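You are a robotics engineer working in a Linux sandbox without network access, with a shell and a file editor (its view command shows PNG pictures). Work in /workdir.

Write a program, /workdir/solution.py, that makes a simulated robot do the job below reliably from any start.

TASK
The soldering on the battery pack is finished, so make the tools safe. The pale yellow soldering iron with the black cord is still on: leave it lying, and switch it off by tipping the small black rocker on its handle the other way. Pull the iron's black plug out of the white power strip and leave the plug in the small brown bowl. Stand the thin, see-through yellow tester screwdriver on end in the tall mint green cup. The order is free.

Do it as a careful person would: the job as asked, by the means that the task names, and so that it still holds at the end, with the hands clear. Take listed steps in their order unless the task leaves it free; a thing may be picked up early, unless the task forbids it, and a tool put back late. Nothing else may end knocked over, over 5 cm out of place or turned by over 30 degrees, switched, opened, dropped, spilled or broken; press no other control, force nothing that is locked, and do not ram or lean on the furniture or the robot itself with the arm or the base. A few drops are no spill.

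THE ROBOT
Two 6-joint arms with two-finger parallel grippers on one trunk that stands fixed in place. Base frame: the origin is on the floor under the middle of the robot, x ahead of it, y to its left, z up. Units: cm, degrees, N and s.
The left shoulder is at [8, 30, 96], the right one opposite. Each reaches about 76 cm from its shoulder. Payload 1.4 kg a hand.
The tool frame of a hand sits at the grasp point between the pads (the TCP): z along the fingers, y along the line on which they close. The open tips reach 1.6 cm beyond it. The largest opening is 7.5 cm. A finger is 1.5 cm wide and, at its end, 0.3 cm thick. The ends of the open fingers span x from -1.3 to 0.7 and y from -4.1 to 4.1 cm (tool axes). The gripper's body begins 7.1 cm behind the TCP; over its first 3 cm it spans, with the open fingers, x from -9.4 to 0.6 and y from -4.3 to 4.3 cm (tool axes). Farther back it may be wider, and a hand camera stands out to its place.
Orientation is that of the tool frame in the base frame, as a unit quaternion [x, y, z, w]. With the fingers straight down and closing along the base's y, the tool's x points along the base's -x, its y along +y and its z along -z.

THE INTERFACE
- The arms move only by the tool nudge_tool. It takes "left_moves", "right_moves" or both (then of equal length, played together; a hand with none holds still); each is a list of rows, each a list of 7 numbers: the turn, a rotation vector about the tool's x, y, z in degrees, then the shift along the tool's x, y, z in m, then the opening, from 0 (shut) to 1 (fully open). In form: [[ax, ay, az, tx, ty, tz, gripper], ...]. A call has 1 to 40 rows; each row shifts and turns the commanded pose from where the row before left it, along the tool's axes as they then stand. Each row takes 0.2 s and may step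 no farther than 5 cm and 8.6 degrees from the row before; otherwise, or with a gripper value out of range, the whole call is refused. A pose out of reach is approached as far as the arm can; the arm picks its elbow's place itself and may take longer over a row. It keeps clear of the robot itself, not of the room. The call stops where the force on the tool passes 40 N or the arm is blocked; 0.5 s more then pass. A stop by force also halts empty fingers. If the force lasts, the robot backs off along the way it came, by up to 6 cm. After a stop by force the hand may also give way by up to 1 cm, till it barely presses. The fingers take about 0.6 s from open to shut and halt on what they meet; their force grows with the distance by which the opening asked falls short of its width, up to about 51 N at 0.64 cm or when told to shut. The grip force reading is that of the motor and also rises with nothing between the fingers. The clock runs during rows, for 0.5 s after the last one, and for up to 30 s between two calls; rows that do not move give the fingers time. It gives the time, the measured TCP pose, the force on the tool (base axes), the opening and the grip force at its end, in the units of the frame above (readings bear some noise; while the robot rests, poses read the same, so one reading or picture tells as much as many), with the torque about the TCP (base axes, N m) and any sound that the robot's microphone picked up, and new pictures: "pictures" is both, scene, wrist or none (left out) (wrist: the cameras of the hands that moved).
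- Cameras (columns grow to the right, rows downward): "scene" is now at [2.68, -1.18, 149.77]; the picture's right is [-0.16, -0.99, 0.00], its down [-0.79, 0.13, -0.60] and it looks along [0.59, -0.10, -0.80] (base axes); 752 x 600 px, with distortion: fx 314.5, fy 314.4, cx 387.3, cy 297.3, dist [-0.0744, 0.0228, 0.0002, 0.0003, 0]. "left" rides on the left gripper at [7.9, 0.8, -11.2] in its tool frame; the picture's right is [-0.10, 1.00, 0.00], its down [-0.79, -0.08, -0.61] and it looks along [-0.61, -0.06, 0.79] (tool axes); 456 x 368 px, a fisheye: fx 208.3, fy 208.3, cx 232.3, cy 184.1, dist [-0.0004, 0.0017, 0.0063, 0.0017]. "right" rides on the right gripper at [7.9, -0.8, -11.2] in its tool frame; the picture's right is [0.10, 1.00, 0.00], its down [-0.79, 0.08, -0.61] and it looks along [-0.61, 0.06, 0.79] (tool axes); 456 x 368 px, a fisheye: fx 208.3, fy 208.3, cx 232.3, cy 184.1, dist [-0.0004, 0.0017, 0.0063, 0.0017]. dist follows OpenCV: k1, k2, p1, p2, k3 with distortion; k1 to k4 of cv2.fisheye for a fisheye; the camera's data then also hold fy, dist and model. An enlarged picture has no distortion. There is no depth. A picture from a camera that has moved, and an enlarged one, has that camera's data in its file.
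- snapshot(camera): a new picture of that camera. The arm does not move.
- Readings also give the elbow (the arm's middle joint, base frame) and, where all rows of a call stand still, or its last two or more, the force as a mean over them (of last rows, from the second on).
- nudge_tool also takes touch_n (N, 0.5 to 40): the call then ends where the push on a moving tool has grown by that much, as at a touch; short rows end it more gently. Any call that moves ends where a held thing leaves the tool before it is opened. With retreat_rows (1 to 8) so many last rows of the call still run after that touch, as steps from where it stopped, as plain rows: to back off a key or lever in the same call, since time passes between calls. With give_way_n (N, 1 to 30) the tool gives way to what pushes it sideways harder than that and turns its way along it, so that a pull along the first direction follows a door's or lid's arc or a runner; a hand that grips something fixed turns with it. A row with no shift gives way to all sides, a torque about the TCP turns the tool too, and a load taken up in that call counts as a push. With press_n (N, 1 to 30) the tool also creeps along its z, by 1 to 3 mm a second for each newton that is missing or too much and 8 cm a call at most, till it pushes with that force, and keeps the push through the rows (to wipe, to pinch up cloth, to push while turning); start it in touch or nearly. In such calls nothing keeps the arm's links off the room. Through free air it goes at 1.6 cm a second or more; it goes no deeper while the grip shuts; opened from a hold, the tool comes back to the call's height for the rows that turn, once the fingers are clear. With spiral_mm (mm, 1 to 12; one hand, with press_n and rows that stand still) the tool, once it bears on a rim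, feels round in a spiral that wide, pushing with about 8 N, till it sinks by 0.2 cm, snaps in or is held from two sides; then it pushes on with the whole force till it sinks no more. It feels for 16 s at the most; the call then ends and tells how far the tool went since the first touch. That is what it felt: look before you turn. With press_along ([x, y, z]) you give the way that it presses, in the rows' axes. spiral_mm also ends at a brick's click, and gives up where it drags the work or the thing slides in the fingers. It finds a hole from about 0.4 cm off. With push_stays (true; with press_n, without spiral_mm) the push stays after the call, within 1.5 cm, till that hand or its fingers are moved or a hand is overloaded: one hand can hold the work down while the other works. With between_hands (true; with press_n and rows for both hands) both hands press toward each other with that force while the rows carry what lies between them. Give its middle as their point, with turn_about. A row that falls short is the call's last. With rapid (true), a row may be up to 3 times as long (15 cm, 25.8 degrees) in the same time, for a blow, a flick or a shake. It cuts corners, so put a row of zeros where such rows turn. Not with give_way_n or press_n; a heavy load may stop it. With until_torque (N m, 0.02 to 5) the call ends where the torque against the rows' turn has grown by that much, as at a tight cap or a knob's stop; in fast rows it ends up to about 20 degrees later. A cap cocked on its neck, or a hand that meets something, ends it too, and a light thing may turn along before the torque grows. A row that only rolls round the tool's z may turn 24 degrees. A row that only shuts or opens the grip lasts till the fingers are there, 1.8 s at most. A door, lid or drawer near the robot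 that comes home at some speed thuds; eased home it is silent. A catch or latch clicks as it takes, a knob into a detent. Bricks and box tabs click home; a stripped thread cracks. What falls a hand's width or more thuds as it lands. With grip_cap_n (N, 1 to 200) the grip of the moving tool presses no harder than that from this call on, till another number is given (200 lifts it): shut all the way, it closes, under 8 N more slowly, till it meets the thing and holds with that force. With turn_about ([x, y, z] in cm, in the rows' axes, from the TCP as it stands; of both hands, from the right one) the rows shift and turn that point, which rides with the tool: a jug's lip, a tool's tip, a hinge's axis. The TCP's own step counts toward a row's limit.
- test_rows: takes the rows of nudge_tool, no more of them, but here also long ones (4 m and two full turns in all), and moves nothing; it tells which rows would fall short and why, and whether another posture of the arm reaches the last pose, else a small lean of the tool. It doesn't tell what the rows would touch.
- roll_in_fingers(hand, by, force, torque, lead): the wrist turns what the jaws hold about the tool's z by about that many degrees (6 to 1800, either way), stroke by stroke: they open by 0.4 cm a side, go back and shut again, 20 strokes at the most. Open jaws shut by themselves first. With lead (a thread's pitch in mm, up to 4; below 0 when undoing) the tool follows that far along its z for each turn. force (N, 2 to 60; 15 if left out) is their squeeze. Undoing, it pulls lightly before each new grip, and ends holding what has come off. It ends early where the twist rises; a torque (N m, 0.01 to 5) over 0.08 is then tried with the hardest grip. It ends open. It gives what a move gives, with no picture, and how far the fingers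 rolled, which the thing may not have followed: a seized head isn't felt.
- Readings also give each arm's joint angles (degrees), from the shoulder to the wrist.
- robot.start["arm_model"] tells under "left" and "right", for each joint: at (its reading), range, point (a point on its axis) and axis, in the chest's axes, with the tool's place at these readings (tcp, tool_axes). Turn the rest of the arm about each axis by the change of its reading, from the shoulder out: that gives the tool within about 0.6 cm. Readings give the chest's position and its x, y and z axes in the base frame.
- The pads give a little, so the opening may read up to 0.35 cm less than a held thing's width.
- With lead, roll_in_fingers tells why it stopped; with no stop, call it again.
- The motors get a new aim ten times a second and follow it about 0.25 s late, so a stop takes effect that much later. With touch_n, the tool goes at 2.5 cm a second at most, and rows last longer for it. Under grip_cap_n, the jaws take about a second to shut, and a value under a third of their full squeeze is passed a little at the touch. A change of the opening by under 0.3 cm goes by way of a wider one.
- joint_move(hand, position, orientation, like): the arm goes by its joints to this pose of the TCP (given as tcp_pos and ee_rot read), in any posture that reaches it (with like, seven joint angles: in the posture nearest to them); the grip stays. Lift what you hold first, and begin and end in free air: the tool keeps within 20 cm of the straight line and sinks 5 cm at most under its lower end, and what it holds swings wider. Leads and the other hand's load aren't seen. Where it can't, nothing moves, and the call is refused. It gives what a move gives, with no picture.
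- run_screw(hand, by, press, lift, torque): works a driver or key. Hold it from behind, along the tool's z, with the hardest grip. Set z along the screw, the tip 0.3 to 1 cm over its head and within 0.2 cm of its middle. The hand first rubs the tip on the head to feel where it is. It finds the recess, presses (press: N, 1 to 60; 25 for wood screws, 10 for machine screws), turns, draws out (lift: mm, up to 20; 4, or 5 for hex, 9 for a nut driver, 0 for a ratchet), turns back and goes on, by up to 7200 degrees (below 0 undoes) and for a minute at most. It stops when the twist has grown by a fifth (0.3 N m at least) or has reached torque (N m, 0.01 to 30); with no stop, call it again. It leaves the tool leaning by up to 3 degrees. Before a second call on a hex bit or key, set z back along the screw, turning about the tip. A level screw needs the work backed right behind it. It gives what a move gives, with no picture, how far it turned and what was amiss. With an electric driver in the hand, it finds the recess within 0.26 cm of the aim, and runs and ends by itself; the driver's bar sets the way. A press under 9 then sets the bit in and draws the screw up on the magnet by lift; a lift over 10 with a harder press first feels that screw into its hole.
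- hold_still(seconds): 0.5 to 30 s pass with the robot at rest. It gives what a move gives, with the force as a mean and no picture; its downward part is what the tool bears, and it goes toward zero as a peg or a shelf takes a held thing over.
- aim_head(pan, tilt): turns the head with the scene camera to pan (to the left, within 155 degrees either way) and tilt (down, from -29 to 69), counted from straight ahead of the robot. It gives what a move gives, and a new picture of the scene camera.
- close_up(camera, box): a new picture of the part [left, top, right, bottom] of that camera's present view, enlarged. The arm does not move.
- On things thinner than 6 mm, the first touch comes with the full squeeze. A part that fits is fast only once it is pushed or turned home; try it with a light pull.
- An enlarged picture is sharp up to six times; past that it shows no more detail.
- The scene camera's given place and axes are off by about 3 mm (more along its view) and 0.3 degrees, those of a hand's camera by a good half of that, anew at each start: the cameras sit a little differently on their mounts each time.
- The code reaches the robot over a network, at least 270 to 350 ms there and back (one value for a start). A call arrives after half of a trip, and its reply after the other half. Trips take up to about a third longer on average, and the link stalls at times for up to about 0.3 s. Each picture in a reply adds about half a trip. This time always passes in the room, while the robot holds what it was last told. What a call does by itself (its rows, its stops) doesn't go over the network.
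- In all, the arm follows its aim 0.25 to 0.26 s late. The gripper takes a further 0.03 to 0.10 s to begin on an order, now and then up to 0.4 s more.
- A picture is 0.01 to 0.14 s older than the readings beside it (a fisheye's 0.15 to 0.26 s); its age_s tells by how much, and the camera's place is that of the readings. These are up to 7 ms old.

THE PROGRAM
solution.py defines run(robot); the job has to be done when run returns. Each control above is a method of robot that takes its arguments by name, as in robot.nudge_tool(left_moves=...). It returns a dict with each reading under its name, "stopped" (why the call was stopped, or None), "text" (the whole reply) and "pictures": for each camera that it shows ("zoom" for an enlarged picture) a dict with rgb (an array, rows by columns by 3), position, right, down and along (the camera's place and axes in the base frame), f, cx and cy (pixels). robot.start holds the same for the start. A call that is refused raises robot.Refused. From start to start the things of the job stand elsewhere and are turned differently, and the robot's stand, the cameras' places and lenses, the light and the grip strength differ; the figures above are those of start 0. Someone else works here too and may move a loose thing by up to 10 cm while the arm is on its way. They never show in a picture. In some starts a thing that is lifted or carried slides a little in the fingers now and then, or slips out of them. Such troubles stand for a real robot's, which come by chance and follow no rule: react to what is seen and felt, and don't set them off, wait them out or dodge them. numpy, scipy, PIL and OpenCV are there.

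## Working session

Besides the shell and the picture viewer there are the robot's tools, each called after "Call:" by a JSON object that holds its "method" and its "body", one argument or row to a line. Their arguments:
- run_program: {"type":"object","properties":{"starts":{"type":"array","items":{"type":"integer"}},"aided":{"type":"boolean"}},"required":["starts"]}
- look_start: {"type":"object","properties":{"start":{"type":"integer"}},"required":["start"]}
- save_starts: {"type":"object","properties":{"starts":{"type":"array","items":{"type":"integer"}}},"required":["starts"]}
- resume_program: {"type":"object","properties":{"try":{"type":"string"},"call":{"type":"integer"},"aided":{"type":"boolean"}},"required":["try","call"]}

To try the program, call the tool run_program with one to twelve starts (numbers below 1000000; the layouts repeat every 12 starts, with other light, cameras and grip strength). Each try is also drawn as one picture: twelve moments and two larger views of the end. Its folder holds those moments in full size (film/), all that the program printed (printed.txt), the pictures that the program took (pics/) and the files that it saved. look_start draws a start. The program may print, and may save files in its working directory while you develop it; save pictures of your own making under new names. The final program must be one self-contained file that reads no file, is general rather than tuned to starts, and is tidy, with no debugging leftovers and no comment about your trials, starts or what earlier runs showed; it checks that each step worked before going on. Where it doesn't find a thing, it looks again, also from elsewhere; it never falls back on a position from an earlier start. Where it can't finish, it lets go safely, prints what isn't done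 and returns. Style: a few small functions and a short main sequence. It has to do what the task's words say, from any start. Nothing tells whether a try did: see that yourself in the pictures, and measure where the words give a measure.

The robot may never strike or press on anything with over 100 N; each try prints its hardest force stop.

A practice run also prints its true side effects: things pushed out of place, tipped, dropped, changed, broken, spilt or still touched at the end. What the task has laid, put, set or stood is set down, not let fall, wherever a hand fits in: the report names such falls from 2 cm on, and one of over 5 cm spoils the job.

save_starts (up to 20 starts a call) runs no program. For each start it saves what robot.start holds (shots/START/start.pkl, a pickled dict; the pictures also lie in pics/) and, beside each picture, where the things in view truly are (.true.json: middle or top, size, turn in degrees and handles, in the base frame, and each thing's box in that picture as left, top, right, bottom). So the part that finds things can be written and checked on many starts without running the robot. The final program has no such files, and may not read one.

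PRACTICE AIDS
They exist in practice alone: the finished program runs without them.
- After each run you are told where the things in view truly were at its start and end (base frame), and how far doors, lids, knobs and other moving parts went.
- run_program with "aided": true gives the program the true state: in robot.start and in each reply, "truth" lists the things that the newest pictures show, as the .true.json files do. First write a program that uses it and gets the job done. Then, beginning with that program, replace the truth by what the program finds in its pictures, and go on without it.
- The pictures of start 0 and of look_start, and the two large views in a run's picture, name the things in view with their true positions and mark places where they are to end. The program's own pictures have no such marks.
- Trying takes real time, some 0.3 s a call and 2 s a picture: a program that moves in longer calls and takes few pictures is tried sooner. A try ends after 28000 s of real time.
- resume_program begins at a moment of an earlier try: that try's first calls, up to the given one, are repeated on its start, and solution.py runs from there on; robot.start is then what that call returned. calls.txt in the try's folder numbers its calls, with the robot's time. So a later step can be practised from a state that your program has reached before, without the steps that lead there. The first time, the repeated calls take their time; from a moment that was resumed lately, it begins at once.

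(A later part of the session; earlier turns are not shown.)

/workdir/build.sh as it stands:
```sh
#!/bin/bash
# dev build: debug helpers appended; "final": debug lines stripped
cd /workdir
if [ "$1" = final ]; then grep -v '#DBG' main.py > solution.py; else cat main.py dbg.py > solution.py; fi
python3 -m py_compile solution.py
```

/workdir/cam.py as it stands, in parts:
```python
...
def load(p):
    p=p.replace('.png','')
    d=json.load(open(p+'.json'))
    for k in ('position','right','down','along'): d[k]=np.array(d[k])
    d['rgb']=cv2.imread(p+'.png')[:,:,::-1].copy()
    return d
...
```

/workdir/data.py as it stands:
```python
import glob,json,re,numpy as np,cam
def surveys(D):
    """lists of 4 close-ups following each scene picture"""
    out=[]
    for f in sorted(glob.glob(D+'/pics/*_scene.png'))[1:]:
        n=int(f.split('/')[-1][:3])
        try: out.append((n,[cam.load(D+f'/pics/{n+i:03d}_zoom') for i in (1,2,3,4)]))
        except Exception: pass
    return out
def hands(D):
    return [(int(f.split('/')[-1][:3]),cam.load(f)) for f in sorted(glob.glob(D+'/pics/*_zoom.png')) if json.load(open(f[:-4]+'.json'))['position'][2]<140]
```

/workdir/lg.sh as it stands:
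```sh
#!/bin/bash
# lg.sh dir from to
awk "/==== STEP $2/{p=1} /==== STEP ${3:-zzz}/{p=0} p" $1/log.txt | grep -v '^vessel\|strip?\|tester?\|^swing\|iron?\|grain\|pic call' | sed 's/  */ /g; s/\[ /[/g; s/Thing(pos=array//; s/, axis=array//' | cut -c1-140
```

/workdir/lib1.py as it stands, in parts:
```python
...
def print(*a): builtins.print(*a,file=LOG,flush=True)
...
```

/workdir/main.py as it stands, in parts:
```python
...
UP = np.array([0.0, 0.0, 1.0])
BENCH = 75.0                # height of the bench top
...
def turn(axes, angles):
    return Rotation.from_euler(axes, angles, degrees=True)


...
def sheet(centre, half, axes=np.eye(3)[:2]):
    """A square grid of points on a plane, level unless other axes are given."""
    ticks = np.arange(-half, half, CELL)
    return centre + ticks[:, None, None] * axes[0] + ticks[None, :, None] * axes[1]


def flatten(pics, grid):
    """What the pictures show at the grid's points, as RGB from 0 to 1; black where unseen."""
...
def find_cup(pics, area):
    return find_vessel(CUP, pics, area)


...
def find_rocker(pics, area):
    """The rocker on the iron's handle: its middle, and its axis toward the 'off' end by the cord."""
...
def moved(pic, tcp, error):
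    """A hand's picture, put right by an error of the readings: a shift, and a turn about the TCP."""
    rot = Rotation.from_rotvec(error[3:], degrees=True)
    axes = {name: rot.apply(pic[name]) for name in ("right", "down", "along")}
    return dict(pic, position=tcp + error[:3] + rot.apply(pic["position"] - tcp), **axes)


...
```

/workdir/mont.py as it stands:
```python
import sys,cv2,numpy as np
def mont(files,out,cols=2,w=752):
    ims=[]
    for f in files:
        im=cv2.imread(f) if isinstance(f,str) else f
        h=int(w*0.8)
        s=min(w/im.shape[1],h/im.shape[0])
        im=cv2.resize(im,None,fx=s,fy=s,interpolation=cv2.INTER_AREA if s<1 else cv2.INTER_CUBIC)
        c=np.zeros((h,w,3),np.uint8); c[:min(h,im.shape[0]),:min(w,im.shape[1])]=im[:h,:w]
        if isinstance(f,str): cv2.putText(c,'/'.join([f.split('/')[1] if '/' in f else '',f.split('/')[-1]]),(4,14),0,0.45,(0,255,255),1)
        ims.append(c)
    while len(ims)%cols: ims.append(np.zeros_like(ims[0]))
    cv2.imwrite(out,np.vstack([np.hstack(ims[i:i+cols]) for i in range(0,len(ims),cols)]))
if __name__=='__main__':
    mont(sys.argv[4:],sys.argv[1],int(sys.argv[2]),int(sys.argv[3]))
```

View /workdir/pics/a.png

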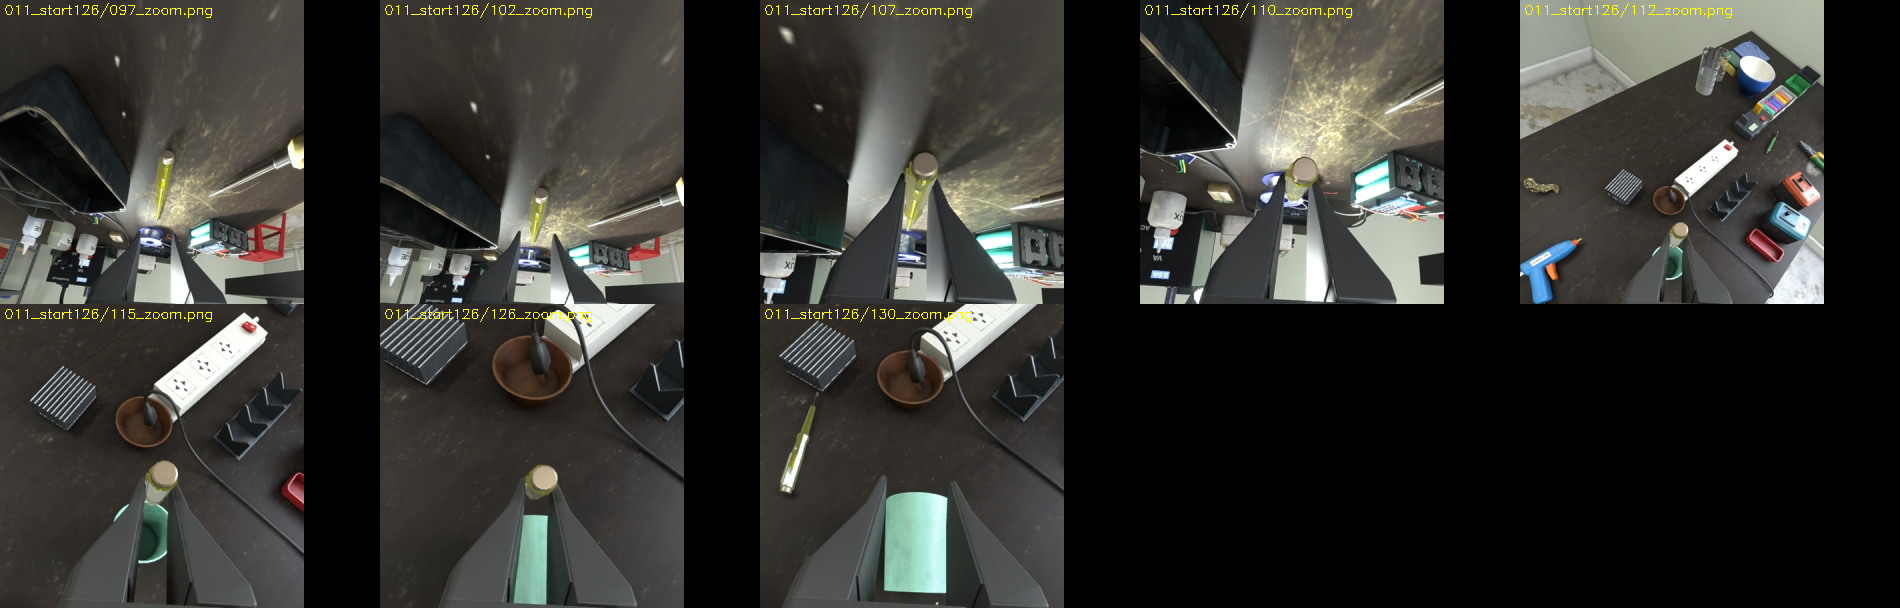

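```bash
cd /workdir; for s in 120 121 122 123 124 125 126 127 128 129 130 131; do echo "== $s"; grep -E "TRUE (tester|cup)|grasps|^best" runs/011_start$s/log.txt | sed 's/  */ /g' | awk '/grasps/{p=1} p||/TRUE/' | cut -c1-130 | head -9; done
```

```text
== 120
 TRUE tester (47.3, 8.1, 75.7, -85.0, 0) [75.0, 76.3]
 TRUE cup (54.3, -7.7, 79.6, 177.0, 0) [75.0, 84.2]
grasps [(1.66, 'right', 1.0, 0.0, 25.0, -10.0, 0.0), (1.52, 'right', 1.0, 0.0, 30.0, -10.0, 0.0), (1.51, 'right', 1.0, 0.0, 20.0, 
 TRUE tester (48.0, 8.1, 75.7, -97.0, 1) [75.0, 76.4]
 TRUE tester (47.5, 7.8, 81.1, -97.0, 3) [80.3, 82.0]
best right [53.25 -6.87 87.93] -40.0 65.0 [ 44.67 56.8 59.46 52.37 62.38 -100.93] 1.92 0.0
 TRUE tester (53.8, -7.2, 95.8, -107.0, 89) [88.4, 103.3]
 TRUE tester (18.2, -63.3, 100.0, 110.0, 12) [97.8, 102.1]
best right [53.24 -6.87 87.93] -40.0 65.0 [ 44.34 57.34 60.28 50.94 62.51 -101.84] 1.92 0.0
== 121
 TRUE tester (41.3, 9.4, 75.7, -81.0, 0) [75.0, 76.3]
 TRUE cup (46.7, -10.6, 79.6, 135.0, 0) [75.0, 84.2]
grasps [(1.45, 'right', 1.0, 180.0, 0.0, 10.0, 0.0), (1.45, 'right', 1.0, 180.0, 5.0, 10.0, 0.0), (1.4, 'left', 1.0, 180.0, -5.0, 
 TRUE tester (40.1, 9.2, 75.7, -70.0, 0) [75.0, 76.4]
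 TRUE tester (39.8, 9.0, 81.8, -70.0, 1) [81.1, 82.5]
best right [ 46.69 -11.19 87.4 ] 80.0 90.0 [ 4.47 42.94 112.28 -63.91 -77.99 -2.8 ] 2.0 0.0
 TRUE tester (45.6, -10.3, 95.9, 16.0, 90) [88.5, 103.3]
 TRUE tester (45.6, -10.4, 83.3, 5.0, 90) [75.8, 90.7]
 TRUE tester (47.3, -9.7, 81.8, 45.0, 60) [75.0, 88.6]
== 122
 TRUE tester (46.3, 9.4, 75.7, -81.0, 0) [75.0, 76.3]
 TRUE cup (55.0, -11.6, 79.6, 162.0, 0) [75.0, 84.2]
grasps [(1.75, 'right', 1.0, 0.0, 25.0, -10.0, 0.0), (1.75, 'right', 1.0, 0.0, 30.0, -10.0, 0.0), (1.75, 'right', 1.0, 0.0, 35.0, 
 TRUE tester (47.2, 9.5, 75.7, -92.0, 1) [75.0, 76.4]
 TRUE tester (46.9, 9.2, 81.1, -92.0, 1) [80.2, 81.9]
best right [ 54.43 -10.85 87.93] -40.0 65.0 [ 41.23 54.34 63.33 52.22 61.25 -100.56] 1.92 0.0
 TRUE tester (54.5, -10.8, 95.6, 21.0, 88) [88.1, 103.1]
 TRUE tester (18.5, -62.3, 99.4, 114.0, 13) [97.1, 101.7]
best right [ 54.57 -10.71 87.93] -50.0 65.0 [ 40.44 62.1 50.43 66.42 62.77 -84.81] 1.92 0.0
== 123
 TRUE tester (46.3, 9.4, 75.7, -81.0, 0) [75.0, 76.3]
 TRUE cup (54.5, -17.6, 79.6, -63.0, 0) [75.0, 84.2]
grasps [(2.0, 'right', 1.0, 0.0, 35.0, 0.0, 0.0), (2.0, 'right', 1.0, 0.0, 40.0, 0.0, 0.0), (1.75, 'right', 1.0, 0.0, 30.0, -10.0,
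 TRUE tester (46.1, 9.3, 81.3, -81.0, 2) [80.5, 82.1]
best right [ 53.88 -16.21 88.15] -50.0 55.0 [ 33.89 51.46 66.18 56.81 56.38 -100.54] 2.0 0.0
 TRUE tester (54.1, -18.2, 93.8, -48.0, 89) [86.4, 101.2]
 TRUE tester (54.6, -17.9, 82.8, 91.0, 90) [75.4, 90.2]
 TRUE tester (54.0, -16.6, 81.8, 133.0, 121) [75.1, 88.5]
== 124
 TRUE tester (46.3, 14.4, 75.7, -81.0, 0) [75.0, 76.3]
 TRUE cup (56.2, -2.5, 79.6, 158.0, 0) [75.0, 84.2]
grasps [(1.72, 'right', 1.0, 0.0, 35.0, -10.0, 0.0), (1.63, 'right', 1.0, 0.0, 40.0, 0.0, 0.0), (1.61, 'right', 1.0, 0.0, 25.0, 0.
 TRUE tester (47.0, 14.5, 75.7, -92.0, 0) [75.0, 76.4]
 TRUE tester (46.6, 14.2, 81.0, -92.0, 2) [80.2, 81.9]
best right [55.06 -2.46 88.15] -30.0 55.0 [ 47.12 59.68 46.71 55.94 52.02 -108.65] 1.85 0.0
 TRUE tester (55.9, -1.6, 95.6, 14.0, 88) [88.1, 103.0]
 TRUE tester (18.9, -61.7, 98.5, 113.0, 24) [94.9, 102.1]
best right [55.06 -2.46 88.15] -30.0 55.0 [ 45.98 55.77 56.18 45.7 52.32 -111. ] 1.75 0.0
== 125
 TRUE tester (46.3, 9.4, 75.7, -81.0, 0) [75.0, 76.3]
 TRUE cup (59.8, -11.5, 79.6, 122.0, 0) [75.0, 84.2]
grasps [(2.0, 'right', 1.0, 0.0, 30.0, 0.0, 0.0), (1.75, 'right', 1.0, 0.0, 25.0, -10.0, 0.0), (1.73, 'right', 1.0, 0.0, 35.0, 0.0
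 TRUE tester (46.6, 9.5, 75.7, -81.0, 4) [74.9, 76.4]
 TRUE tester (46.3, 9.3, 81.1, -81.0, 6) [80.2, 82.0]
best right [ 60.27 -12.93 88.04] 80.0 60.0 [ 1.26 62.36 47.34 51.27 -57.81 110.15] 1.96 0.0
 TRUE tester (48.7, 10.9, 75.7, -91.0, 0) [75.0, 76.3]
grasps [(1.96, 'right', 1.0, 0.0, 30.0, 0.0, 0.0), (1.73, 'right', 1.0, 0.0, 35.0, 0.0, 0.0), (1.73, 'right', 1.0, 0.0, 40.0, 0.0,
 TRUE tester (48.4, 10.7, 80.4, -91.0, 10) [78.6, 82.1]
== 126
 TRUE tester (53.3, 5.5, 75.7, -84.0, 0) [75.0, 76.3]
 TRUE cup (61.6, -22.5, 79.6, 85.0, 0) [75.0, 84.2]
grasps [(2.0, 'right', 1.0, 0.0, 35.0, 0.0, 0.0), (1.75, 'right', 1.0, 0.0, 40.0, -10.0, 0.0), (1.73, 'right', 1.0, 0.0, 30.0, -10
 TRUE tester (53.2, 5.5, 81.5, -84.0, 13) [79.2, 83.8]
best right [ 60.98 -21.71 88.15] -50.0 55.0 [ 25.38 57.98 51.36 55.52 53.19 -109.41] 2.0 0.0
 TRUE tester (62.4, -22.7, 95.1, 110.0, 100) [87.6, 102.5]
 TRUE tester (62.8, -24.1, 82.4, 128.0, 108) [75.1, 89.7]
 TRUE cup (58.1, -19.7, 78.4, 43.0, 87) [73.1, 83.8]
 TRUE tester (77.6, -20.5, 75.7, 125.0, 135) [74.7, 76.8]
== 127
 TRUE tester (51.3, 4.4, 75.7, -81.0, 0) [75.0, 76.3]
 TRUE cup (59.7, -11.4, 79.6, 86.0, 0) [75.0, 84.2]
grasps [(1.73, 'right', 1.0, 0.0, 30.0, -10.0, 0.0), (1.63, 'right', 1.0, 0.0, 25.0, -10.0, 0.0), (1.57, 'right', 1.0, 0.0, 35.0, 
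 TRUE tester (52.3, 4.4, 75.7, -92.0, 1) [75.0, 76.4]
 TRUE tester (51.9, 4.1, 81.1, -92.0, 1) [80.3, 81.8]
best right [ 58.38 -12.48 87.92] 85.41 60.32 [ 1.19 63.4 44.74 58.04 -59.64 95.24] 2.0 0.27
 TRUE tester (58.9, -11.4, 95.5, -174.0, 91) [88.1, 103.0]
 TRUE tester (59.4, -11.7, 82.8, -177.0, 90) [75.3, 90.2]
 TRUE tester (59.4, -12.4, 81.8, -120.0, 121) [75.0, 88.5]
== 128
 TRUE tester (41.3, 9.4, 75.7, -81.0, 0) [75.0, 76.3]
 TRUE cup (54.0, -15.7, 79.6, -93.0, 0) [75.0, 84.2]
grasps [(2.0, 'right', 1.0, 0.0, 30.0, 0.0, 0.0), (2.0, 'right', 1.0, 0.0, 35.0, 0.0, 0.0), (2.0, 'right', 1.0, 0.0, 40.0, 0.0, 0.
 TRUE tester (40.8, 9.1, 81.4, -82.0, 3) [80.5, 82.2]
best right [ 52.9 -14.57 88.04] -50.0 60.0 [ 37.16 51.56 67.85 52.95 60.15 -98.2 ] 2.0 0.0
 TRUE tester (53.9, -15.5, 95.0, -125.0, 89) [87.6, 102.5]
 TRUE tester (18.6, -64.0, 99.8, 110.0, 15) [97.2, 102.3]
best right [ 52.9 -14.57 88.04] -50.0 60.0 [ 37.45 52.4 66.01 56.55 60.59 -97.19] 2.0 0.0
 TRUE tester (53.5, -15.8, 94.8, -73.0, 89) [87.4, 102.2]
== 129
 TRUE tester (51.3, 9.4, 75.7, -81.0, 0) [75.0, 76.3]
 TRUE cup (63.6, -7.8, 79.6, -137.0, 0) [75.0, 84.2]
grasps [(1.34, 'right', 1.0, 180.0, 25.0, 0.0, 0.0), (1.3, 'right', 1.0, 180.0, 35.0, 0.0, 0.0), (1.3, 'right', 1.0, 180.0, 30.0, 
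 TRUE tester (50.9, 9.4, 75.7, -81.0, 2) [74.9, 76.5]
 TRUE tester (50.5, 9.2, 81.1, -81.0, 4) [80.3, 82.0]
best right [62.63 -8.22 87.93] -0.0 65.0 [27.66 41.92 80.33 -8.4 23.02 13.49] 2.0 0.0
 TRUE tester (63.5, -7.1, 95.5, -122.0, 91) [88.1, 103.0]
 TRUE tester (63.6, -7.1, 82.9, -116.0, 91) [75.5, 90.3]
 TRUE tester (63.7, -8.9, 81.8, -78.0, 121) [75.0, 88.5]
== 130
 TRUE tester (47.8, 6.8, 75.7, -99.0, 0) [75.0, 76.3]
 TRUE cup (57.1, -7.8, 79.6, -88.0, 0) [75.0, 84.2]
grasps [(2.0, 'right', 1.0, 0.0, 30.0, 0.0, 0.0), (1.92, 'right', 1.0, 0.0, 25.0, 0.0, 0.0), (1.73, 'right', 1.0, 0.0, 35.0, 0.0, 
 TRUE tester (47.3, 6.3, 81.1, -99.0, 2) [80.2, 82.0]
best right [54.8 -7.42 87.87] -35.97 63.01 [ 41.54 57.31 58.13 47.93 58.23 -103.42] 2.0 0.27
 TRUE tester (55.3, -8.3, 95.7, -141.0, 91) [88.3, 103.2]
 TRUE tester (17.3, -64.5, 99.8, 112.0, 13) [97.4, 102.2]
best right [55.83 -6.83 88.04] -40.0 60.0 [ 40.6 63.21 46.13 57.91 57.18 -106.43] 2.0 0.0
 TRUE tester (56.6, -7.2, 95.2, -69.0, 89) [87.8, 102.7]
== 131
 TRUE tester (47.6, 14.3, 75.7, -89.0, 0) [75.0, 76.3]
 TRUE cup (62.0, -2.2, 79.6, -2.0, 0) [75.0, 84.2]
grasps [(1.45, 'right', 1.0, 180.0, 35.0, 10.0, 0.0), (1.4, 'left', 1.0, 180.0, -5.0, 0.0, 0.0), (1.4, 'left', 1.0, 180.0, 0.0, 0.
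 TRUE tester (46.6, 14.4, 75.7, -80.0, 5) [75.0, 76.4]
 TRUE tester (46.4, 14.2, 81.1, -80.0, 3) [80.3, 81.9]
best right [61.13 -2.28 88.15] -0.0 55.0 [33.16 45.84 65.96 11.88 24.41 16.72] 2.0 0.0
 TRUE tester (62.0, -1.2, 95.1, -140.0, 95) [87.7, 102.6]
 TRUE tester (62.1, -2.2, 83.0, 169.0, 93) [75.5, 90.4]
 TRUE tester (60.9, -2.1, 81.8, 170.0, 121) [75.1, 88.5]
```

```bash
cd /workdir; for s in 120 123 130 121 126; do echo "== $s"; ./lg.sh runs/011_start$s "unplug 0" "unplug 1" | head -22 | tail -19; done
```

```text
== 120
FOUND plug ([69.75, -40.37, 79.7 ])([0., 1., 0.]))
 mv 79.1 r 5 [17.16 -59.24 102.24] F [1.1 -0.7 0.3] w 4.97 
best right [69.46 -40.37 79.98] 0.0 46.0 [-11.26 65.86 39.17 30.85 -8.93 -5.89] 1.43 0.23
 mv 83.5 r 17 [36.7 -36.6 102.31] F [-2.3 -0.1 -2.3] w 4.97 
 mv 88.0 r 17 [69.57 -40.49 88.36] F [8.9 -2. 0.9] w 4.97 
look right True [-0.01 0.48 -0.64 -1.09 1.27 -0.85] tcp [69.28 -40.52 88.42]
best right [69.47 -40.35 79.99] -3.0 44.0 [-11.16 65.87 38.03 31.32 -7.19 -5.58] 1.72 0.37
 mv 91.3 r 5 [69.46 -40.18 85.62] F [0.2 -0.8 1.8] w 4.97 
 mv 92.6 r 2 [69.39 -40.27 84.72] F [-6.5 0.9 0.4] w 4.97 
look right True [0.01 0.54 -0.53 -1.04 1.22 -0.73] tcp [69.4 -40.75 85.36]
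best right [69.47 -40.35 79.99] -3.0 44.0 [-11.19 65.98 38.03 31.24 -7.09 -5.55] 1.74 0.37
 mv 95.5 r 4 [69.71 -40.38 82.88] F [-1.7 -0.5 2.9] w 4.97 
 mv 97.2 r 4 [69.45 -40.4 80.8 ] F [-7.4 1.6 1.4] w 4.97 
 mv 98.6 r 2 [69.48 -40.27 80.02] F [-7.3 0.7 1.9] w 4.97 
 mv 100.7 r 5 [69.54 -40.38 79.98] F [-4.6 0.2 1.4] w 2.19 
 TRUE plug (69.5, -40.5, 79.6, -93.0, 1) [76.7, 82.4]
 mv 106.1 r 20 [69.02 -40.25 86.65] F [-3.5 1.3 -2.9] w 0.11 heard: pop
SETBACK it slipped out of the fingers
 mv 107.3 r 2 [68.99 -40.25 88.07] F [-7.3 1.7 -0.9] w 0.11 
== 123
FOUND plug ([69.58, -39.84, 79.7 ])([0.01, 1. , 0. ]))
 mv 76.7 r 5 [15.86 -57.65 102. ] F [-0.4 3. -2.5] w 4.98 
best right [69.3 -39.84 79.98] 0.0 46.0 [-10.66 67.51 35.75 31.55 -5.5 -10.46] 1.36 0.25
 mv 81.2 r 18 [35.92 -35.31 101.92] F [-0.8 -0.3 -1.4] w 4.98 
 mv 85.5 r 17 [69.25 -40.08 88.92] F [-2.1 0.5 0.8] w 4.98 
look right False [-0.7 1.4 -0.32 3.59 -0.63 -0.57] tcp [69.95 -41.48 89.24]
best right [69.3 -39.84 79.98] 0.0 46.0 [-10.66 67.51 35.75 31.55 -5.5 -10.46] 1.36 0.25
 mv 88.2 r 6 [69.37 -39.96 84.98] F [-1.3 0.5 0.9] w 4.98 
look right False [-0.7 1.4 -0.32 3.59 -0.63 -0.57] tcp [70.07 -41.36 85.3 ]
best right [69.3 -39.84 79.98] 0.0 46.0 [-10.66 67.51 35.75 31.55 -5.5 -10.46] 1.36 0.25
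 mv 90.6 r 4 [69.25 -39.83 82.56] F [-5.2 0.3 1.9] w 4.98 
 mv 92.2 r 3 [69.31 -39.83 80.64] F [-14.7 2.5 0.2] w 4.98 
 mv 93.5 r 2 [69.4 -39.77 80.39] F [7.8 -1.1 1.3] w 4.99 
 mv 94.7 r 2 [69.44 -39.73 80.12] F [-0.6 0.1 2.1] w 4.98 
 mv 96.8 r 5 [69.44 -38.87 79.96] F [4.8 -0.9 2.9] w 1.98 
 mv 102.0 r 20 [69.02 -39.18 86.13] F [-2.9 0.9 -1.4] w 0.0 heard: pop
SETBACK it slipped out of the fingers
 mv 103.0 r 2 [68.99 -39.09 86.04] F [-1.2 0.8 -0.3] w 0.0 stopped in row 1 (right hand): the held thing left the tool; the commanded pose i
 mv 107.3 r 17 [36.11 -34.8 101.94] F [1.7 -0.3 0.4] w 0.0 
== 130
FOUND plug ([69.21, -40.15, 79.7 ])([0., 1., 0.]))
 mv 72.5 r 5 [16.29 -58.1 102.64] F [-0.5 2.5 -1.8] w 5.05 
best right [68.92 -40.15 79.97] 0.0 48.0 [-11.08 66.76 38.21 30.9 -5.96 -6.9 ] 0.88 0.24
 mv 76.9 r 17 [36.27 -35.62 102.34] F [2.2 -1.9 1.7] w 5.05 
 mv 81.2 r 17 [68.69 -40.34 88.46] F [-8.8 1.4 -1.2] w 5.05 
look right True [-1.23 0.48 0.33 -1.77 -2.25 0.5 ] tcp [69.04 -41.35 88.12]
best right [68.92 -40.15 79.97] 0.0 48.0 [-11.25 68.74 34.89 31.28 -8.87 -6.29] 0.88 0.24
 mv 84.5 r 5 [69.09 -40.19 85.31] F [2.4 -0.3 2.3] w 5.05 
look right True [-1.23 0.52 0.39 -1.69 -2.58 0.62] tcp [70.32 -40.67 84.98]
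best right [68.92 -40.15 79.97] 0.0 48.0 [-11.24 69.15 34.03 32.05 -8.68 -6.3 ] 0.88 0.24
 mv 87.6 r 5 [69.06 -40.1 82.53] F [-1.5 0.1 1.6] w 5.05 
 mv 89.1 r 3 [69. -40.23 81.09] F [5.3 -1.8 1.6] w 5.05 
 mv 90.5 r 3 [68.94 -40.15 79.84] F [-3.3 1.9 1.4] w 5.05 
 mv 92.5 r 5 [68.96 -40.04 79.79] F [-5.1 0.6 2.5] w 2.19 
 mv 97.9 r 20 [68.15 -39.82 84.05] F [-2.4 0.1 -5.1] w 0.3 heard: pop
best right [64.53 -31.69 77.77] 21.12 29.1 [-1.27 63.5 45.05 46.58 -11.87 -88.53] 2.0 -0.9
 mv 105.7 r 34 [64.5 -31.88 86.18] F [-9.6 -0.3 -0.4] w 0.26 
 TRUE plug (67.0, -34.8, 83.6, -5.0, 42) [80.6, 86.7]
look right True [-0.77 0.27 0.57 -1.79 -2.73 0.92] tcp [65.73 -32.4 85.79]
== 121
FOUND plug ([64.97, -39.99, 79.7 ])([0., -1., 0.]))
 mv 72.3 r 5 [16.32 -59.7 101.75] F [0.3 -1.3 1.3] w 4.96 
best right [64.75 -39.99 80.03] 0.0 34.0 [-10.45 60.96 43.12 40.72 -7.19 -10.75] 2.0 0.17
 mv 76.8 r 18 [36.19 -36.99 101.52] F [0.5 0.3 -0.1] w 4.96 
 mv 80.7 r 15 [64.58 -40.09 88.44] F [-12.3 2.4 -1.9] w 4.96 
look right True [0.46 0.44 -0.15 3.41 0.5 -0.62] tcp [64.95 -39.71 88.97]
best right [64.75 -39.99 80.03] 0.0 34.0 [-10.29 59.85 45.76 39.9 -3.38 -10.9 ] 2.0 0.17
 mv 84.2 r 6 [64.81 -39.89 84.59] F [4. -0.7 1. ] w 4.96 
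look right True [0.47 0.56 -0.23 3.42 0.41 -0.64] tcp [64.35 -40.33 84.74]
best right [64.75 -39.99 80.03] 0.0 34.0 [-10.41 59.93 45.38 40.29 -3.43 -11.04] 2.0 0.17
 mv 87.1 r 4 [65.12 -39.9 83.31] F [8.1 -2.5 1.4] w 4.96 
 mv 88.9 r 4 [64.61 -40.06 81.02] F [-7.2 2.2 2.2] w 4.96 
 mv 90.3 r 3 [64.43 -39.86 79.86] F [-5.8 0.3 1.5] w 4.96 
 mv 91.5 r 2 [64.92 -40.13 80. ] F [-10.1 2. 2.5] w 4.96 
 mv 93.7 r 5 [64.92 -39.94 80. ] F [-7.6 1.6 1.3] w 2.18 
 mv 99.1 r 20 [64.53 -39.88 87.22] F [-8.9 2.7 -2.9] w 2.18 heard: pop
best right [57.78 -29.3 78.23] -13.85 5.7 [6.66 62.19 42.25 70.15 5.37 -76.28] 2.0 -0.83
 mv 106.4 r 32 [57.61 -29.3 86.67] F [-6.5 -1.3 -1. ] w 2.21 
 TRUE plug (56.9, -30.4, 86.2, -11.0, 36) [83.3, 89.0]
== 126
FOUND plug None
FOUND plug None
FOUND plug ([74.85, -45.45, 79.7 ])([0., -1., 0.]))
 mv 76.7 r 5 [16.18 -59.68 102.19] F [0.7 -1.4 0. ] w 5.0 
best right [74.53 -45.29 79.88] -27.0 64.0 [-8.08 76.58 32.1 7.75 20.21 10.53] 2.0 1.67
 mv 80.9 r 16 [36.31 -34.12 102.19] F [-0.1 -1.9 0.3] w 5.0 
 mv 85.8 r 20 [74.58 -45.25 88.49] F [2.5 -0.7 1.6] w 5.0 
look right False [-0.59 -0.42 0.08 0.01 1.49 3.77] tcp [75.17 -44.83 88.41]
best right [74.53 -45.29 79.88] -27.0 64.0 [-8.08 76.58 32.1 7.75 20.21 10.53] 2.0 1.67
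 mv 88.3 r 5 [74.66 -45.36 85.17] F [-11. 0.6 2.5] w 5.0 
look right False [-0.59 -0.42 0.08 0.01 1.49 3.77] tcp [75.25 -44.94 85.09]
best right [74.53 -45.29 79.88] -27.0 64.0 [-8.08 76.58 32.1 7.75 20.21 10.53] 2.0 1.67
 mv 90.5 r 4 [74.66 -45.34 82.28] F [2.1 -1.3 0.7] w 5.0 
 mv 91.9 r 3 [74.44 -45.26 81.03] F [2.2 0.2 0.8] w 5.0 
 mv 93.4 r 3 [74.61 -45.26 80.46] F [-8.8 1.3 3.6] w 5.0 
 mv 94.6 r 2 [74.76 -45.29 80.41] F [-10.5 2.4 4.9] w 5.0 
 mv 95.8 r 2 [74.9 -45.33 80.3 ] F [-10.7 2.2 3.6] w 5.0 
 mv 97.1 r 2 [74.96 -45.37 80.31] F [4.2 -0.7 2.1] w 5.0 
 mv 98.3 r 2 [75.03 -45.3 80.25] F [12.5 -2.8 1.7] w 5.0 
```

```bash
cd /workdir; for s in 120 121 122 123 124 125 126 127 128 129 130 131; do echo -n "$s "; grep -m1 "TRUE plug" runs/011_start$s/log.txt | tr -d '\n'; ./lg.sh runs/011_start$s "unplug 0" "unplug 1" | grep -B3 -m1 pop | grep -v TRUE | tail -2 | cut -c1-70| tr '\n' ' '; echo; done; sed -n 30,62p runs/011_start120/calls.txt | cut -c1-150; cat runs/011_start120/printed.txt | head -30
```

```text
120     TRUE plug (69.5, -40.5, 79.6, -90.0, 0) [76.7, 82.4] mv 100.7 r 5 [69.54 -40.38 79.98] F [-4.6 0.2 1.4] w 2.19   mv 106.1 r 20 [69.02 -40.25 86.65] F [-3.5 1.3 -2.9] w 0.11 heard: po 
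121     TRUE plug (64.5, -40.5, 79.6, -90.0, 0) [76.7, 82.4] mv 93.7 r 5 [64.92 -39.94 80. ] F [-7.6 1.6 1.3] w 2.18   mv 99.1 r 20 [64.53 -39.88 87.22] F [-8.9 2.7 -2.9] w 2.18 heard: pop 
122     TRUE plug (69.5, -40.5, 79.6, -90.0, 0) [76.7, 82.4] mv 92.5 r 5 [69.78 -40.54 79.94] F [-8.8 2. 1.1] w 2.2   mv 97.8 r 20 [69.21 -40.46 86.83] F [-8.2 2.8 -2.8] w 2.2 heard: pop 
123     TRUE plug (69.5, -40.5, 79.6, -90.0, 0) [76.7, 82.4] mv 96.8 r 5 [69.44 -38.87 79.96] F [4.8 -0.9 2.9] w 1.98   mv 102.0 r 20 [69.02 -39.18 86.13] F [-2.9 0.9 -1.4] w 0.0 heard: pop 
124     TRUE plug (69.5, -35.5, 79.6, -90.0, 0) [76.7, 82.4] mv 102.3 r 5 [69.21 -36.25 80.03] F [1.4 -0.3 2.7] w 2.2   mv 107.8 r 20 [68.58 -36.22 87.11] F [7.5 -0.3 -0.6] w 2.2 heard: pop 
125     TRUE plug (69.5, -40.5, 79.6, -90.0, 0) [76.7, 82.4] mv 93.2 r 5 [70.1 -40.85 80. ] F [-4. 0.7 2.1] w 2.2   mv 98.6 r 20 [69.64 -40.75 86.85] F [0.3 -0.9 -1.3] w 2.2 heard: pop 
126     TRUE plug (74.5, -45.5, 79.6, -90.0, 0) [76.7, 82.4] mv 100.3 r 5 [74.8 -45.97 80.34] F [6.6 -2. 1.9] w 2.55   mv 105.5 r 20 [72.93 -45.01 84.08] F [-1.9 -0.4 -2.7] w 2.55 heard: p 
127     TRUE plug (74.5, -45.5, 79.6, -90.0, 0) [76.7, 82.4] mv 99.3 r 5 [74.25 -45.51 79.67] F [-4.1 1. 1.9] w 2.59   mv 104.8 r 20 [73.82 -45.34 85.84] F [-2.5 0. -1.8] w 2.59 heard: pop 
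128     TRUE plug (64.5, -40.5, 79.6, -90.0, 0) [76.7, 82.4] mv 96.5 r 5 [63.94 -40.25 79.82] F [-0.2 -0.1 1.8] w 2.21   mv 101.9 r 20 [63.39 -40.12 86.98] F [-2.7 0.1 -2.9] w 2.21 heard: po 
129     TRUE plug (74.5, -40.5, 79.6, -90.0, 0) [76.7, 82.4] mv 86.4 r 5 [74.5 -41.16 79.94] F [-6.3 1.4 1.3] w 2.48   mv 91.9 r 20 [74.02 -40.9 87.32] F [-6.4 0.3 -1. ] w 2.48 heard: pop 
130     TRUE plug (69.5, -40.5, 79.6, -90.0, 0) [76.7, 82.4] mv 92.5 r 5 [68.96 -40.04 79.79] F [-5.1 0.6 2.5] w 2.19   mv 97.9 r 20 [68.15 -39.82 84.05] F [-2.4 0.1 -5.1] w 0.3 heard: pop 
131     TRUE plug (69.5, -35.5, 79.6, -90.0, 0) [76.7, 82.4] mv 96.2 r 5 [69.67 -35.9 79.87] F [0.6 0. 2.3] w 2.2   mv 101.6 r 20 [69.13 -35.75 86.74] F [5.3 -1.2 -2.1] w 2.2 heard: pop 
30 70.8 s close_up
31 71.4 s close_up
32 71.9 s close_up
33 79.1 s nudge_tool
34 83.5 s nudge_tool
35 88.0 s nudge_tool
36 88.4 s close_up
37 91.3 s nudge_tool
38 92.6 s nudge_tool
39 92.9 s close_up
40 95.5 s nudge_tool
41 97.2 s nudge_tool
42 98.6 s nudge_tool
43 100.7 s nudge_tool
44 101.0 s close_up
45 106.1 s nudge_tool
46 107.3 s nudge_tool
47 111.7 s nudge_tool
48 116.0 s nudge_tool
49 117.4 s aim_head
50 117.9 s close_up
51 118.5 s close_up
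52 119.0 s close_up
53 119.5 s close_up
54 125.8 s aim_head
55 126.3 s close_up
56 126.9 s close_up
57 127.4 s close_up
58 128.0 s close_up
59 133.9 s aim_head
60 134.5 s close_up
61 135.0 s close_up
62 135.5 s close_up
unplug: it slipped out of the fingers
unplug: the fingers missed the plug
unplug: the fingers missed the plug
unplug: the fingers missed the plug
unplug: the fingers missed the plug
Not done: unplug
stow_tester: it is no longer where it was
stow_tester: it is no longer where it was
stow_tester: it is no longer where it was
stow_tester: it is no longer where it was
stow_tester: it is no longer where it was
Not done: stow_tester
```

```bash
cd /workdir; python3 - <<'E'
import mont,glob,json
fs=[]
for s in (120,123,130,121,122,125):
    D=f'runs/011_start{s}'
    L=[f for f in sorted(glob.glob(D+'/pics/*_zoom.png')) if json.load(open(f[:-4]+'.json'))['position'][2]<140]
    # the picture at the plug grip
    for f in L:
        j=json.load(open(f[:-4]+'.json'))
        if j['position'][1]<-30 and j['position'][0]>55 and j['f']>650: fs.append(f);break
print(fs)
mont.mont(fs,'pics/a.png',3,600)
E
```

```text
[]Traceback (most recent call last):
  File "<stdin>", line 11, in <module>
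  File "/workdir/mont.py", line 13, in mont
    cv2.imwrite(out,np.vstack([np.hstack(ims[i:i+cols]) for i in range(0,len(ims),cols)]))
                    ~~~~~~~~~^^^^^^^^^^^^^^^^^^^^^^^^^^^^^^^^^^^^^^^^^^^^^^^^^^^^^^^^^^^^
    return _nx.concatenate(arrs, 0, dtype=dtype, casting=casting)
           ~~~~~~~~~~~~~~~^^^^^^^^^^^^^^^^^^^^^^^^^^^^^^^^^^^^^^^
ValueError: need at least one array to concatenate
```

View /workdir/pics/a.png

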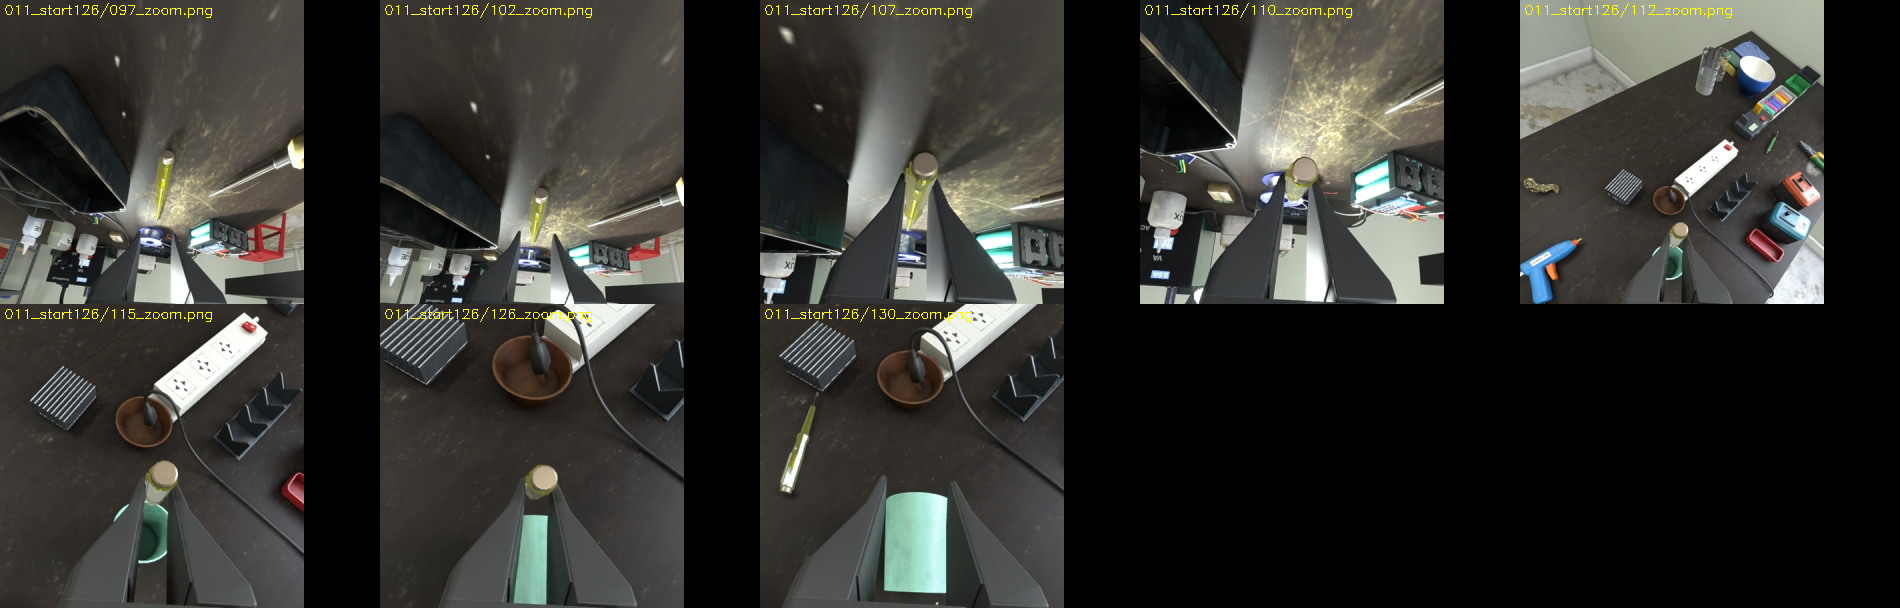

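```bash
cd /workdir; cat > solution.py <<'E'
import numpy as np
from scipy.spatial.transform import Rotation as R
def run(robot):
    r=robot.nudge_tool(right_moves=[[0]*7])
    rot=R.from_quat(r['right_ee_rot'])
    for i in range(10):
        d=rot.inv().apply([0,0,0.003])
        r=robot.nudge_tool(right_moves=[[0,0,0,*d,0]]*3)
        z=robot.close_up(camera='right',box=[160,100,300,212])
        t=[t for t in z.get('truth',[]) if t['name']=='iron plug']
        print(r['right_tcp_pos'],r['right_force'],r['right_gripper_width'],r['right_gripper_force'],'pop' in r['text'],[(x['centre'],x.get('tilt')) for x in t])
E
```

```text
(no output)
```

Call:
{"method": "resume_program", "body": {
  "try": "011_start120",
  "call": 44,
  "aided": true
}}

```text
start 120: the program ran to its end; ended at 122 s after 21 calls; force stops 0; side effects: iron plug is still touched; picture: runs/012_start120/film.png
truly, at the start (base frame, cm): iron switch middle [35.5, -6.4, 77.3], turned to 12.0 degrees (shut -12.0, open 12.0); iron plug middle [69.5, -40.5, 79.6], turned -90.0 degrees; brown scrap bowl middle [61.3, -20.1, 76.4], turned 178.0 degrees; neon mains tester middle [47.3, 8.1, 75.7], turned -85.0 degrees; mint pen cup middle [54.3, -7.7, 79.6], turned 177.0 degrees; yellow balance wire middle [32.8, 19.0, 79.5]; white balance wire middle [32.2, 16.5, 79.7]; grey power lead middle [40.9, 24.1, 77.9]; tweezers leg middle [33.7, 28.7, 75.4], turned to -0.0 degrees (shut 0.0, open 5.0); red power lead middle [27.5, 16.2, 79.0]; work lamp head middle [56.2, 29.3, 91.9], turned to -0.0 degrees (shut -35.0, open 35.0); steel tweezers middle [33.7, 30.1, 75.4], turned -69.0 degrees; bare battery pack middle [34.7, 17.4, 77.3], turned -106.0 degrees; solder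 wire middle [46.3, 24.2, 78.0]; pink wire offcut middle [42.1, 25.0, 75.1]; battery case lid middle [45.2, 32.2, 76.5], turned 88.0 degrees
truly, at the end (base frame, cm): iron switch middle [35.5, -6.3, 77.3], turned to 12.0 degrees (shut -12.0, open 12.0); iron plug middle [69.2, -40.4, 85.4], turned -93.0 degrees; brown scrap bowl middle [61.3, -20.1, 76.4], turned 178.0 degrees; neon mains tester middle [47.3, 8.1, 75.7], turned -85.0 degrees; mint pen cup middle [54.3, -7.7, 79.6], turned 177.0 degrees; iron stand middle [57.0, -48.0, 77.1], turned -90.0 degrees; power strip switch middle [69.5, -60.0, 78.5], turned to 12.0 degrees (shut -12.0, open 12.0); aluminium heat sink middle [80.5, -25.5, 76.4], turned -78.0 degrees; black spare knob middle [41.6, 51.6, 78.5], turned to -0.0 degrees (shut -135.0, open 135.0); grey spare knob middle [41.6, 49.0, 78.5], turned to -0.0 degrees (shut -135.0, open 135.0); test bulb middle [52.1, 55.4, 87.6], turned -88.0 degrees; bulb-limited socket middle [46.2, 54.7, 80.5], turned -88.0 degrees; direct socket middle [46.4, 48.2, 80.5], turned -88.0 degrees; red half case middle [40.0, -42.8, 76.0], turned -87.0 degrees; mains test box middle [48.4, 52.2, 79.6], turned -88.0 degrees; finished battery pack middle [40.0, -52.0, 78.6], turned -80.0 degrees
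truly, parts that move: iron switch turns from -12 (shut) to 12 (open) degrees: 12 at the start, 9.6 to 12 on the way, 12 at the end; tweezers leg turns from 0 (shut) to 5 (open) degrees: -0 at the start, -0 to -0 on the way, -0 at the end; work lamp head turns from -35 (shut) to 35 (open) degrees: -0 at the start, -0 to -0 on the way, -0 at the end; black spare knob turns from -135 (shut) to 135 (open) degrees: -0 at the start, -0 to -0 on the way, -0 at the end; grey spare knob turns from -135 (shut) to 135 (open) degrees: -0 at the start, -0 to -0 on the way, -0 at the end; power strip switch turns from -12 (shut) to 12 (open) degrees: 12 at the start, 12 to 12 on the way, 12 at the end
[69.53, -40.97, 80.55] [1.8, 0.0, -0.3] 2.19 51.3 False [([69.5, -40.5, 79.6], 1)]
[69.54, -40.9, 80.63] [-5.7, 0.7, -3.2] 2.19 51.0 False [([69.5, -40.5, 79.6], 1)]
[69.52, -40.93, 80.72] [-8.3, 0.8, -6.9] 2.19 50.7 False [([69.5, -40.5, 79.6], 1)]
[69.49, -40.9, 80.82] [-5.2, 1.2, -9.1] 2.19 50.7 False [([69.5, -40.5, 79.7], 1)]
[69.47, -40.85, 81.18] [-3.3, 0.5, -8.1] 2.19 50.9 False [([69.4, -40.5, 80.0], 2)]
[69.12, -40.77, 83.34] [7.0, -1.5, -2.9] 2.16 50.9 True [([69.1, -40.4, 81.3], 11)]
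[69.0, -40.74, 84.23] [0.1, 0.1, -3.3] 2.16 51.0 False [([68.9, -40.4, 82.2], 10)]
[68.99, -40.78, 85.19] [-4.8, 1.3, -2.2] 2.16 51.3 False [([69.0, -40.4, 83.1], 10)]
[69.14, -40.79, 86.35] [-1.0, -0.4, -1.1] 2.16 50.9 False [([69.1, -40.4, 84.3], 11)]
[69.22, -40.77, 87.5] [-2.4, 0.0, -2.3] 2.16 50.7 False [([69.2, -40.4, 85.4], 11)]
```

```bash
cd /workdir; ./build.sh; for s in 120 121 122 123 124 125 126 127 128 129 130 131; do echo -n "$s "; grep -E "TRUE (bowl|iron)" runs/011_start$s/log.txt | sed 's/  */ /g; s/TRUE//; s/\[.*//' | tr -d '\n' | cut -c1-250; echo; done
cat > t.py <<'E'
import data,cv2,numpy as np,re
from main import *
import main
main.dbg=lambda *a:None
rows=[]
for s in range(120,132):
    D=f'runs/011_start{s}'
    log=open(D+'/log.txt').read()
    looks=re.findall(r'look right \w+ \[(.*?)\] tcp \[(.*?)\]',log)
    H=data.hands(D); S=data.surveys(D)
    area=sheet(turn("z",-12).apply([54,0,BENCH]),46)
    r=find_rocker(S[0][1],area)
    ax=np.array([np.cross(r.axis,UP),r.axis])
    ims=[]
    main.CELL=0.02
    ims.append(flatten(S[0][1],sheet(r.pos,1.6,ax)))
    for k in (0,1):
        e,t=[np.array(x.split(),float) for x in looks[k]]
        ims.append(flatten([moved(H[k][1],t,e)],sheet(r.pos,1.6,ax)))
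    ims.append(flatten(S[1][1],sheet(r.pos,1.6,ax)))
    main.CELL=0.08
    im=(np.vstack(ims)*255).astype(np.uint8)[...,::-1].copy()
    for k in range(4): cv2.drawMarker(im,(80,80+160*k),(0,0,255),cv2.MARKER_CROSS,8)
    cv2.putText(im,str(s),(2,14),0,.5,(0,0,255))
    rows.append(im)
cv2.imwrite('pics/a.png',np.hstack(rows))
E
python3 t.py
```

```text
120   bowl (61.3, -20.1, 76.4, 178.0, 0)   iron (37.8, -1.7, 76.0, -118.0, 5) 

121   bowl (57.7, -29.6, 76.4, -137.0, 0)   iron (32.8, -1.7, 76.0, -118.0, 5) 

122   bowl (55.2, -32.5, 76.4, 74.0, 0)   iron (37.8, -1.7, 76.0, -118.0, 5) 

123   bowl (69.2, -29.9, 76.4, -33.0, 0)   iron (37.8, -1.7, 76.0, -118.0, 5) 

124   bowl (67.6, -21.4, 76.4, 12.0, 0)   iron (37.8, 3.3, 76.0, -118.0, 5) 

125   bowl (56.8, -24.0, 76.4, -58.0, 0)   iron (37.8, -1.7, 76.0, -118.0, 5) 

126   bowl (74.0, -36.5, 76.4, 86.0, 0)   iron (42.8, -6.7, 76.0, -118.0, 5) 

127   bowl (63.7, -31.9, 76.4, -37.0, 0)   iron (42.8, -6.7, 76.0, -118.0, 5) 

128   bowl (59.2, -27.6, 76.4, -4.0, 0)   iron (32.8, -1.7, 76.0, -118.0, 5) 

129   bowl (58.7, -32.1, 76.4, 178.0, 0)   iron (42.8, -1.7, 76.0, -118.0, 5) 

130   bowl (64.9, -31.5, 76.4, -159.0, 0)   iron (37.8, -1.7, 76.0, -118.0, 5)   bowl (66.3, -32.2, 76.3, -160.0, 0)   bowl (63.4, -32.7, 76.4, -150.0, 0) 

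131   bowl (55.4, -17.9, 76.4, -161.0, 0)   iron (37.8, 3.3, 76.0, -118.0, 5) 
```

View /workdir/pics/a.png

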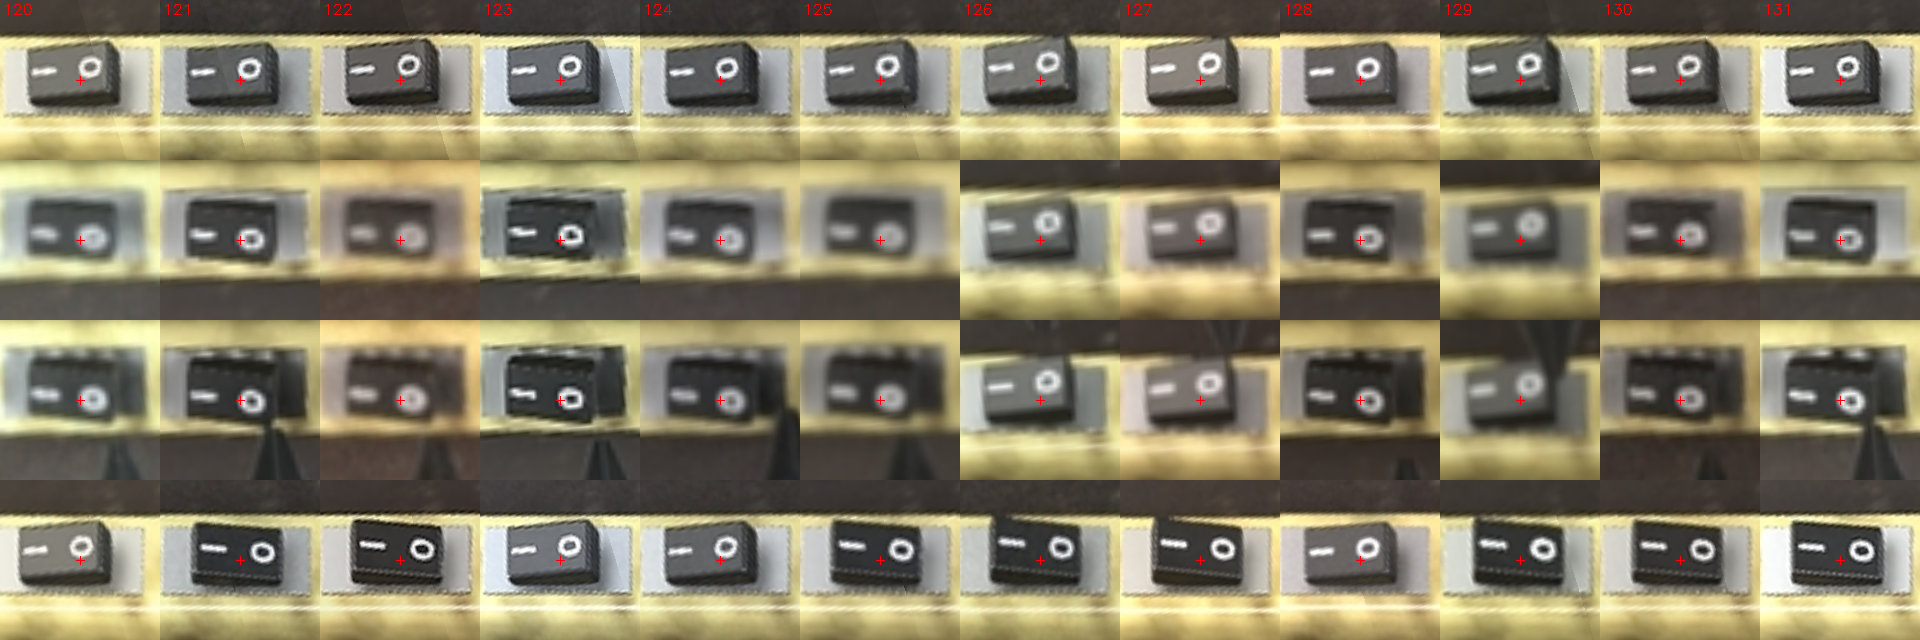

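```bash
cd /workdir; cat > t.py <<'E'
import data,cv2,numpy as np,re,glob
from main import *
import main
main.dbg=lambda *a:None
ims=[]
for D in ['runs/011_start%d'%s for s in (121,123,125,127,129,131)]+['runs/009_start0','runs/010_start1','runs/010_start6']:
    S=data.surveys(D)
    area=sheet(turn("z",-12).apply([54,0,BENCH]),46)
    c=find_cup(S[0][1],area)
    main.CELL=0.04
    col=[]
    for k in (0,-1):
        col.append(flatten(S[k][1],sheet(c+9.2*UP,8))[::-1,::-1])
    main.CELL=0.08
    im=(np.vstack(col)*255).astype(np.uint8)[...,::-1].copy()
    cv2.putText(im,D[-5:],(2,14),0,.5,(0,0,255))
    ims.append(cv2.resize(im,None,fx=.53,fy=.53,interpolation=cv2.INTER_AREA))
cv2.imwrite('pics/a.png',np.hstack(ims))
E
python3 t.py
```

```text
(no output)
```

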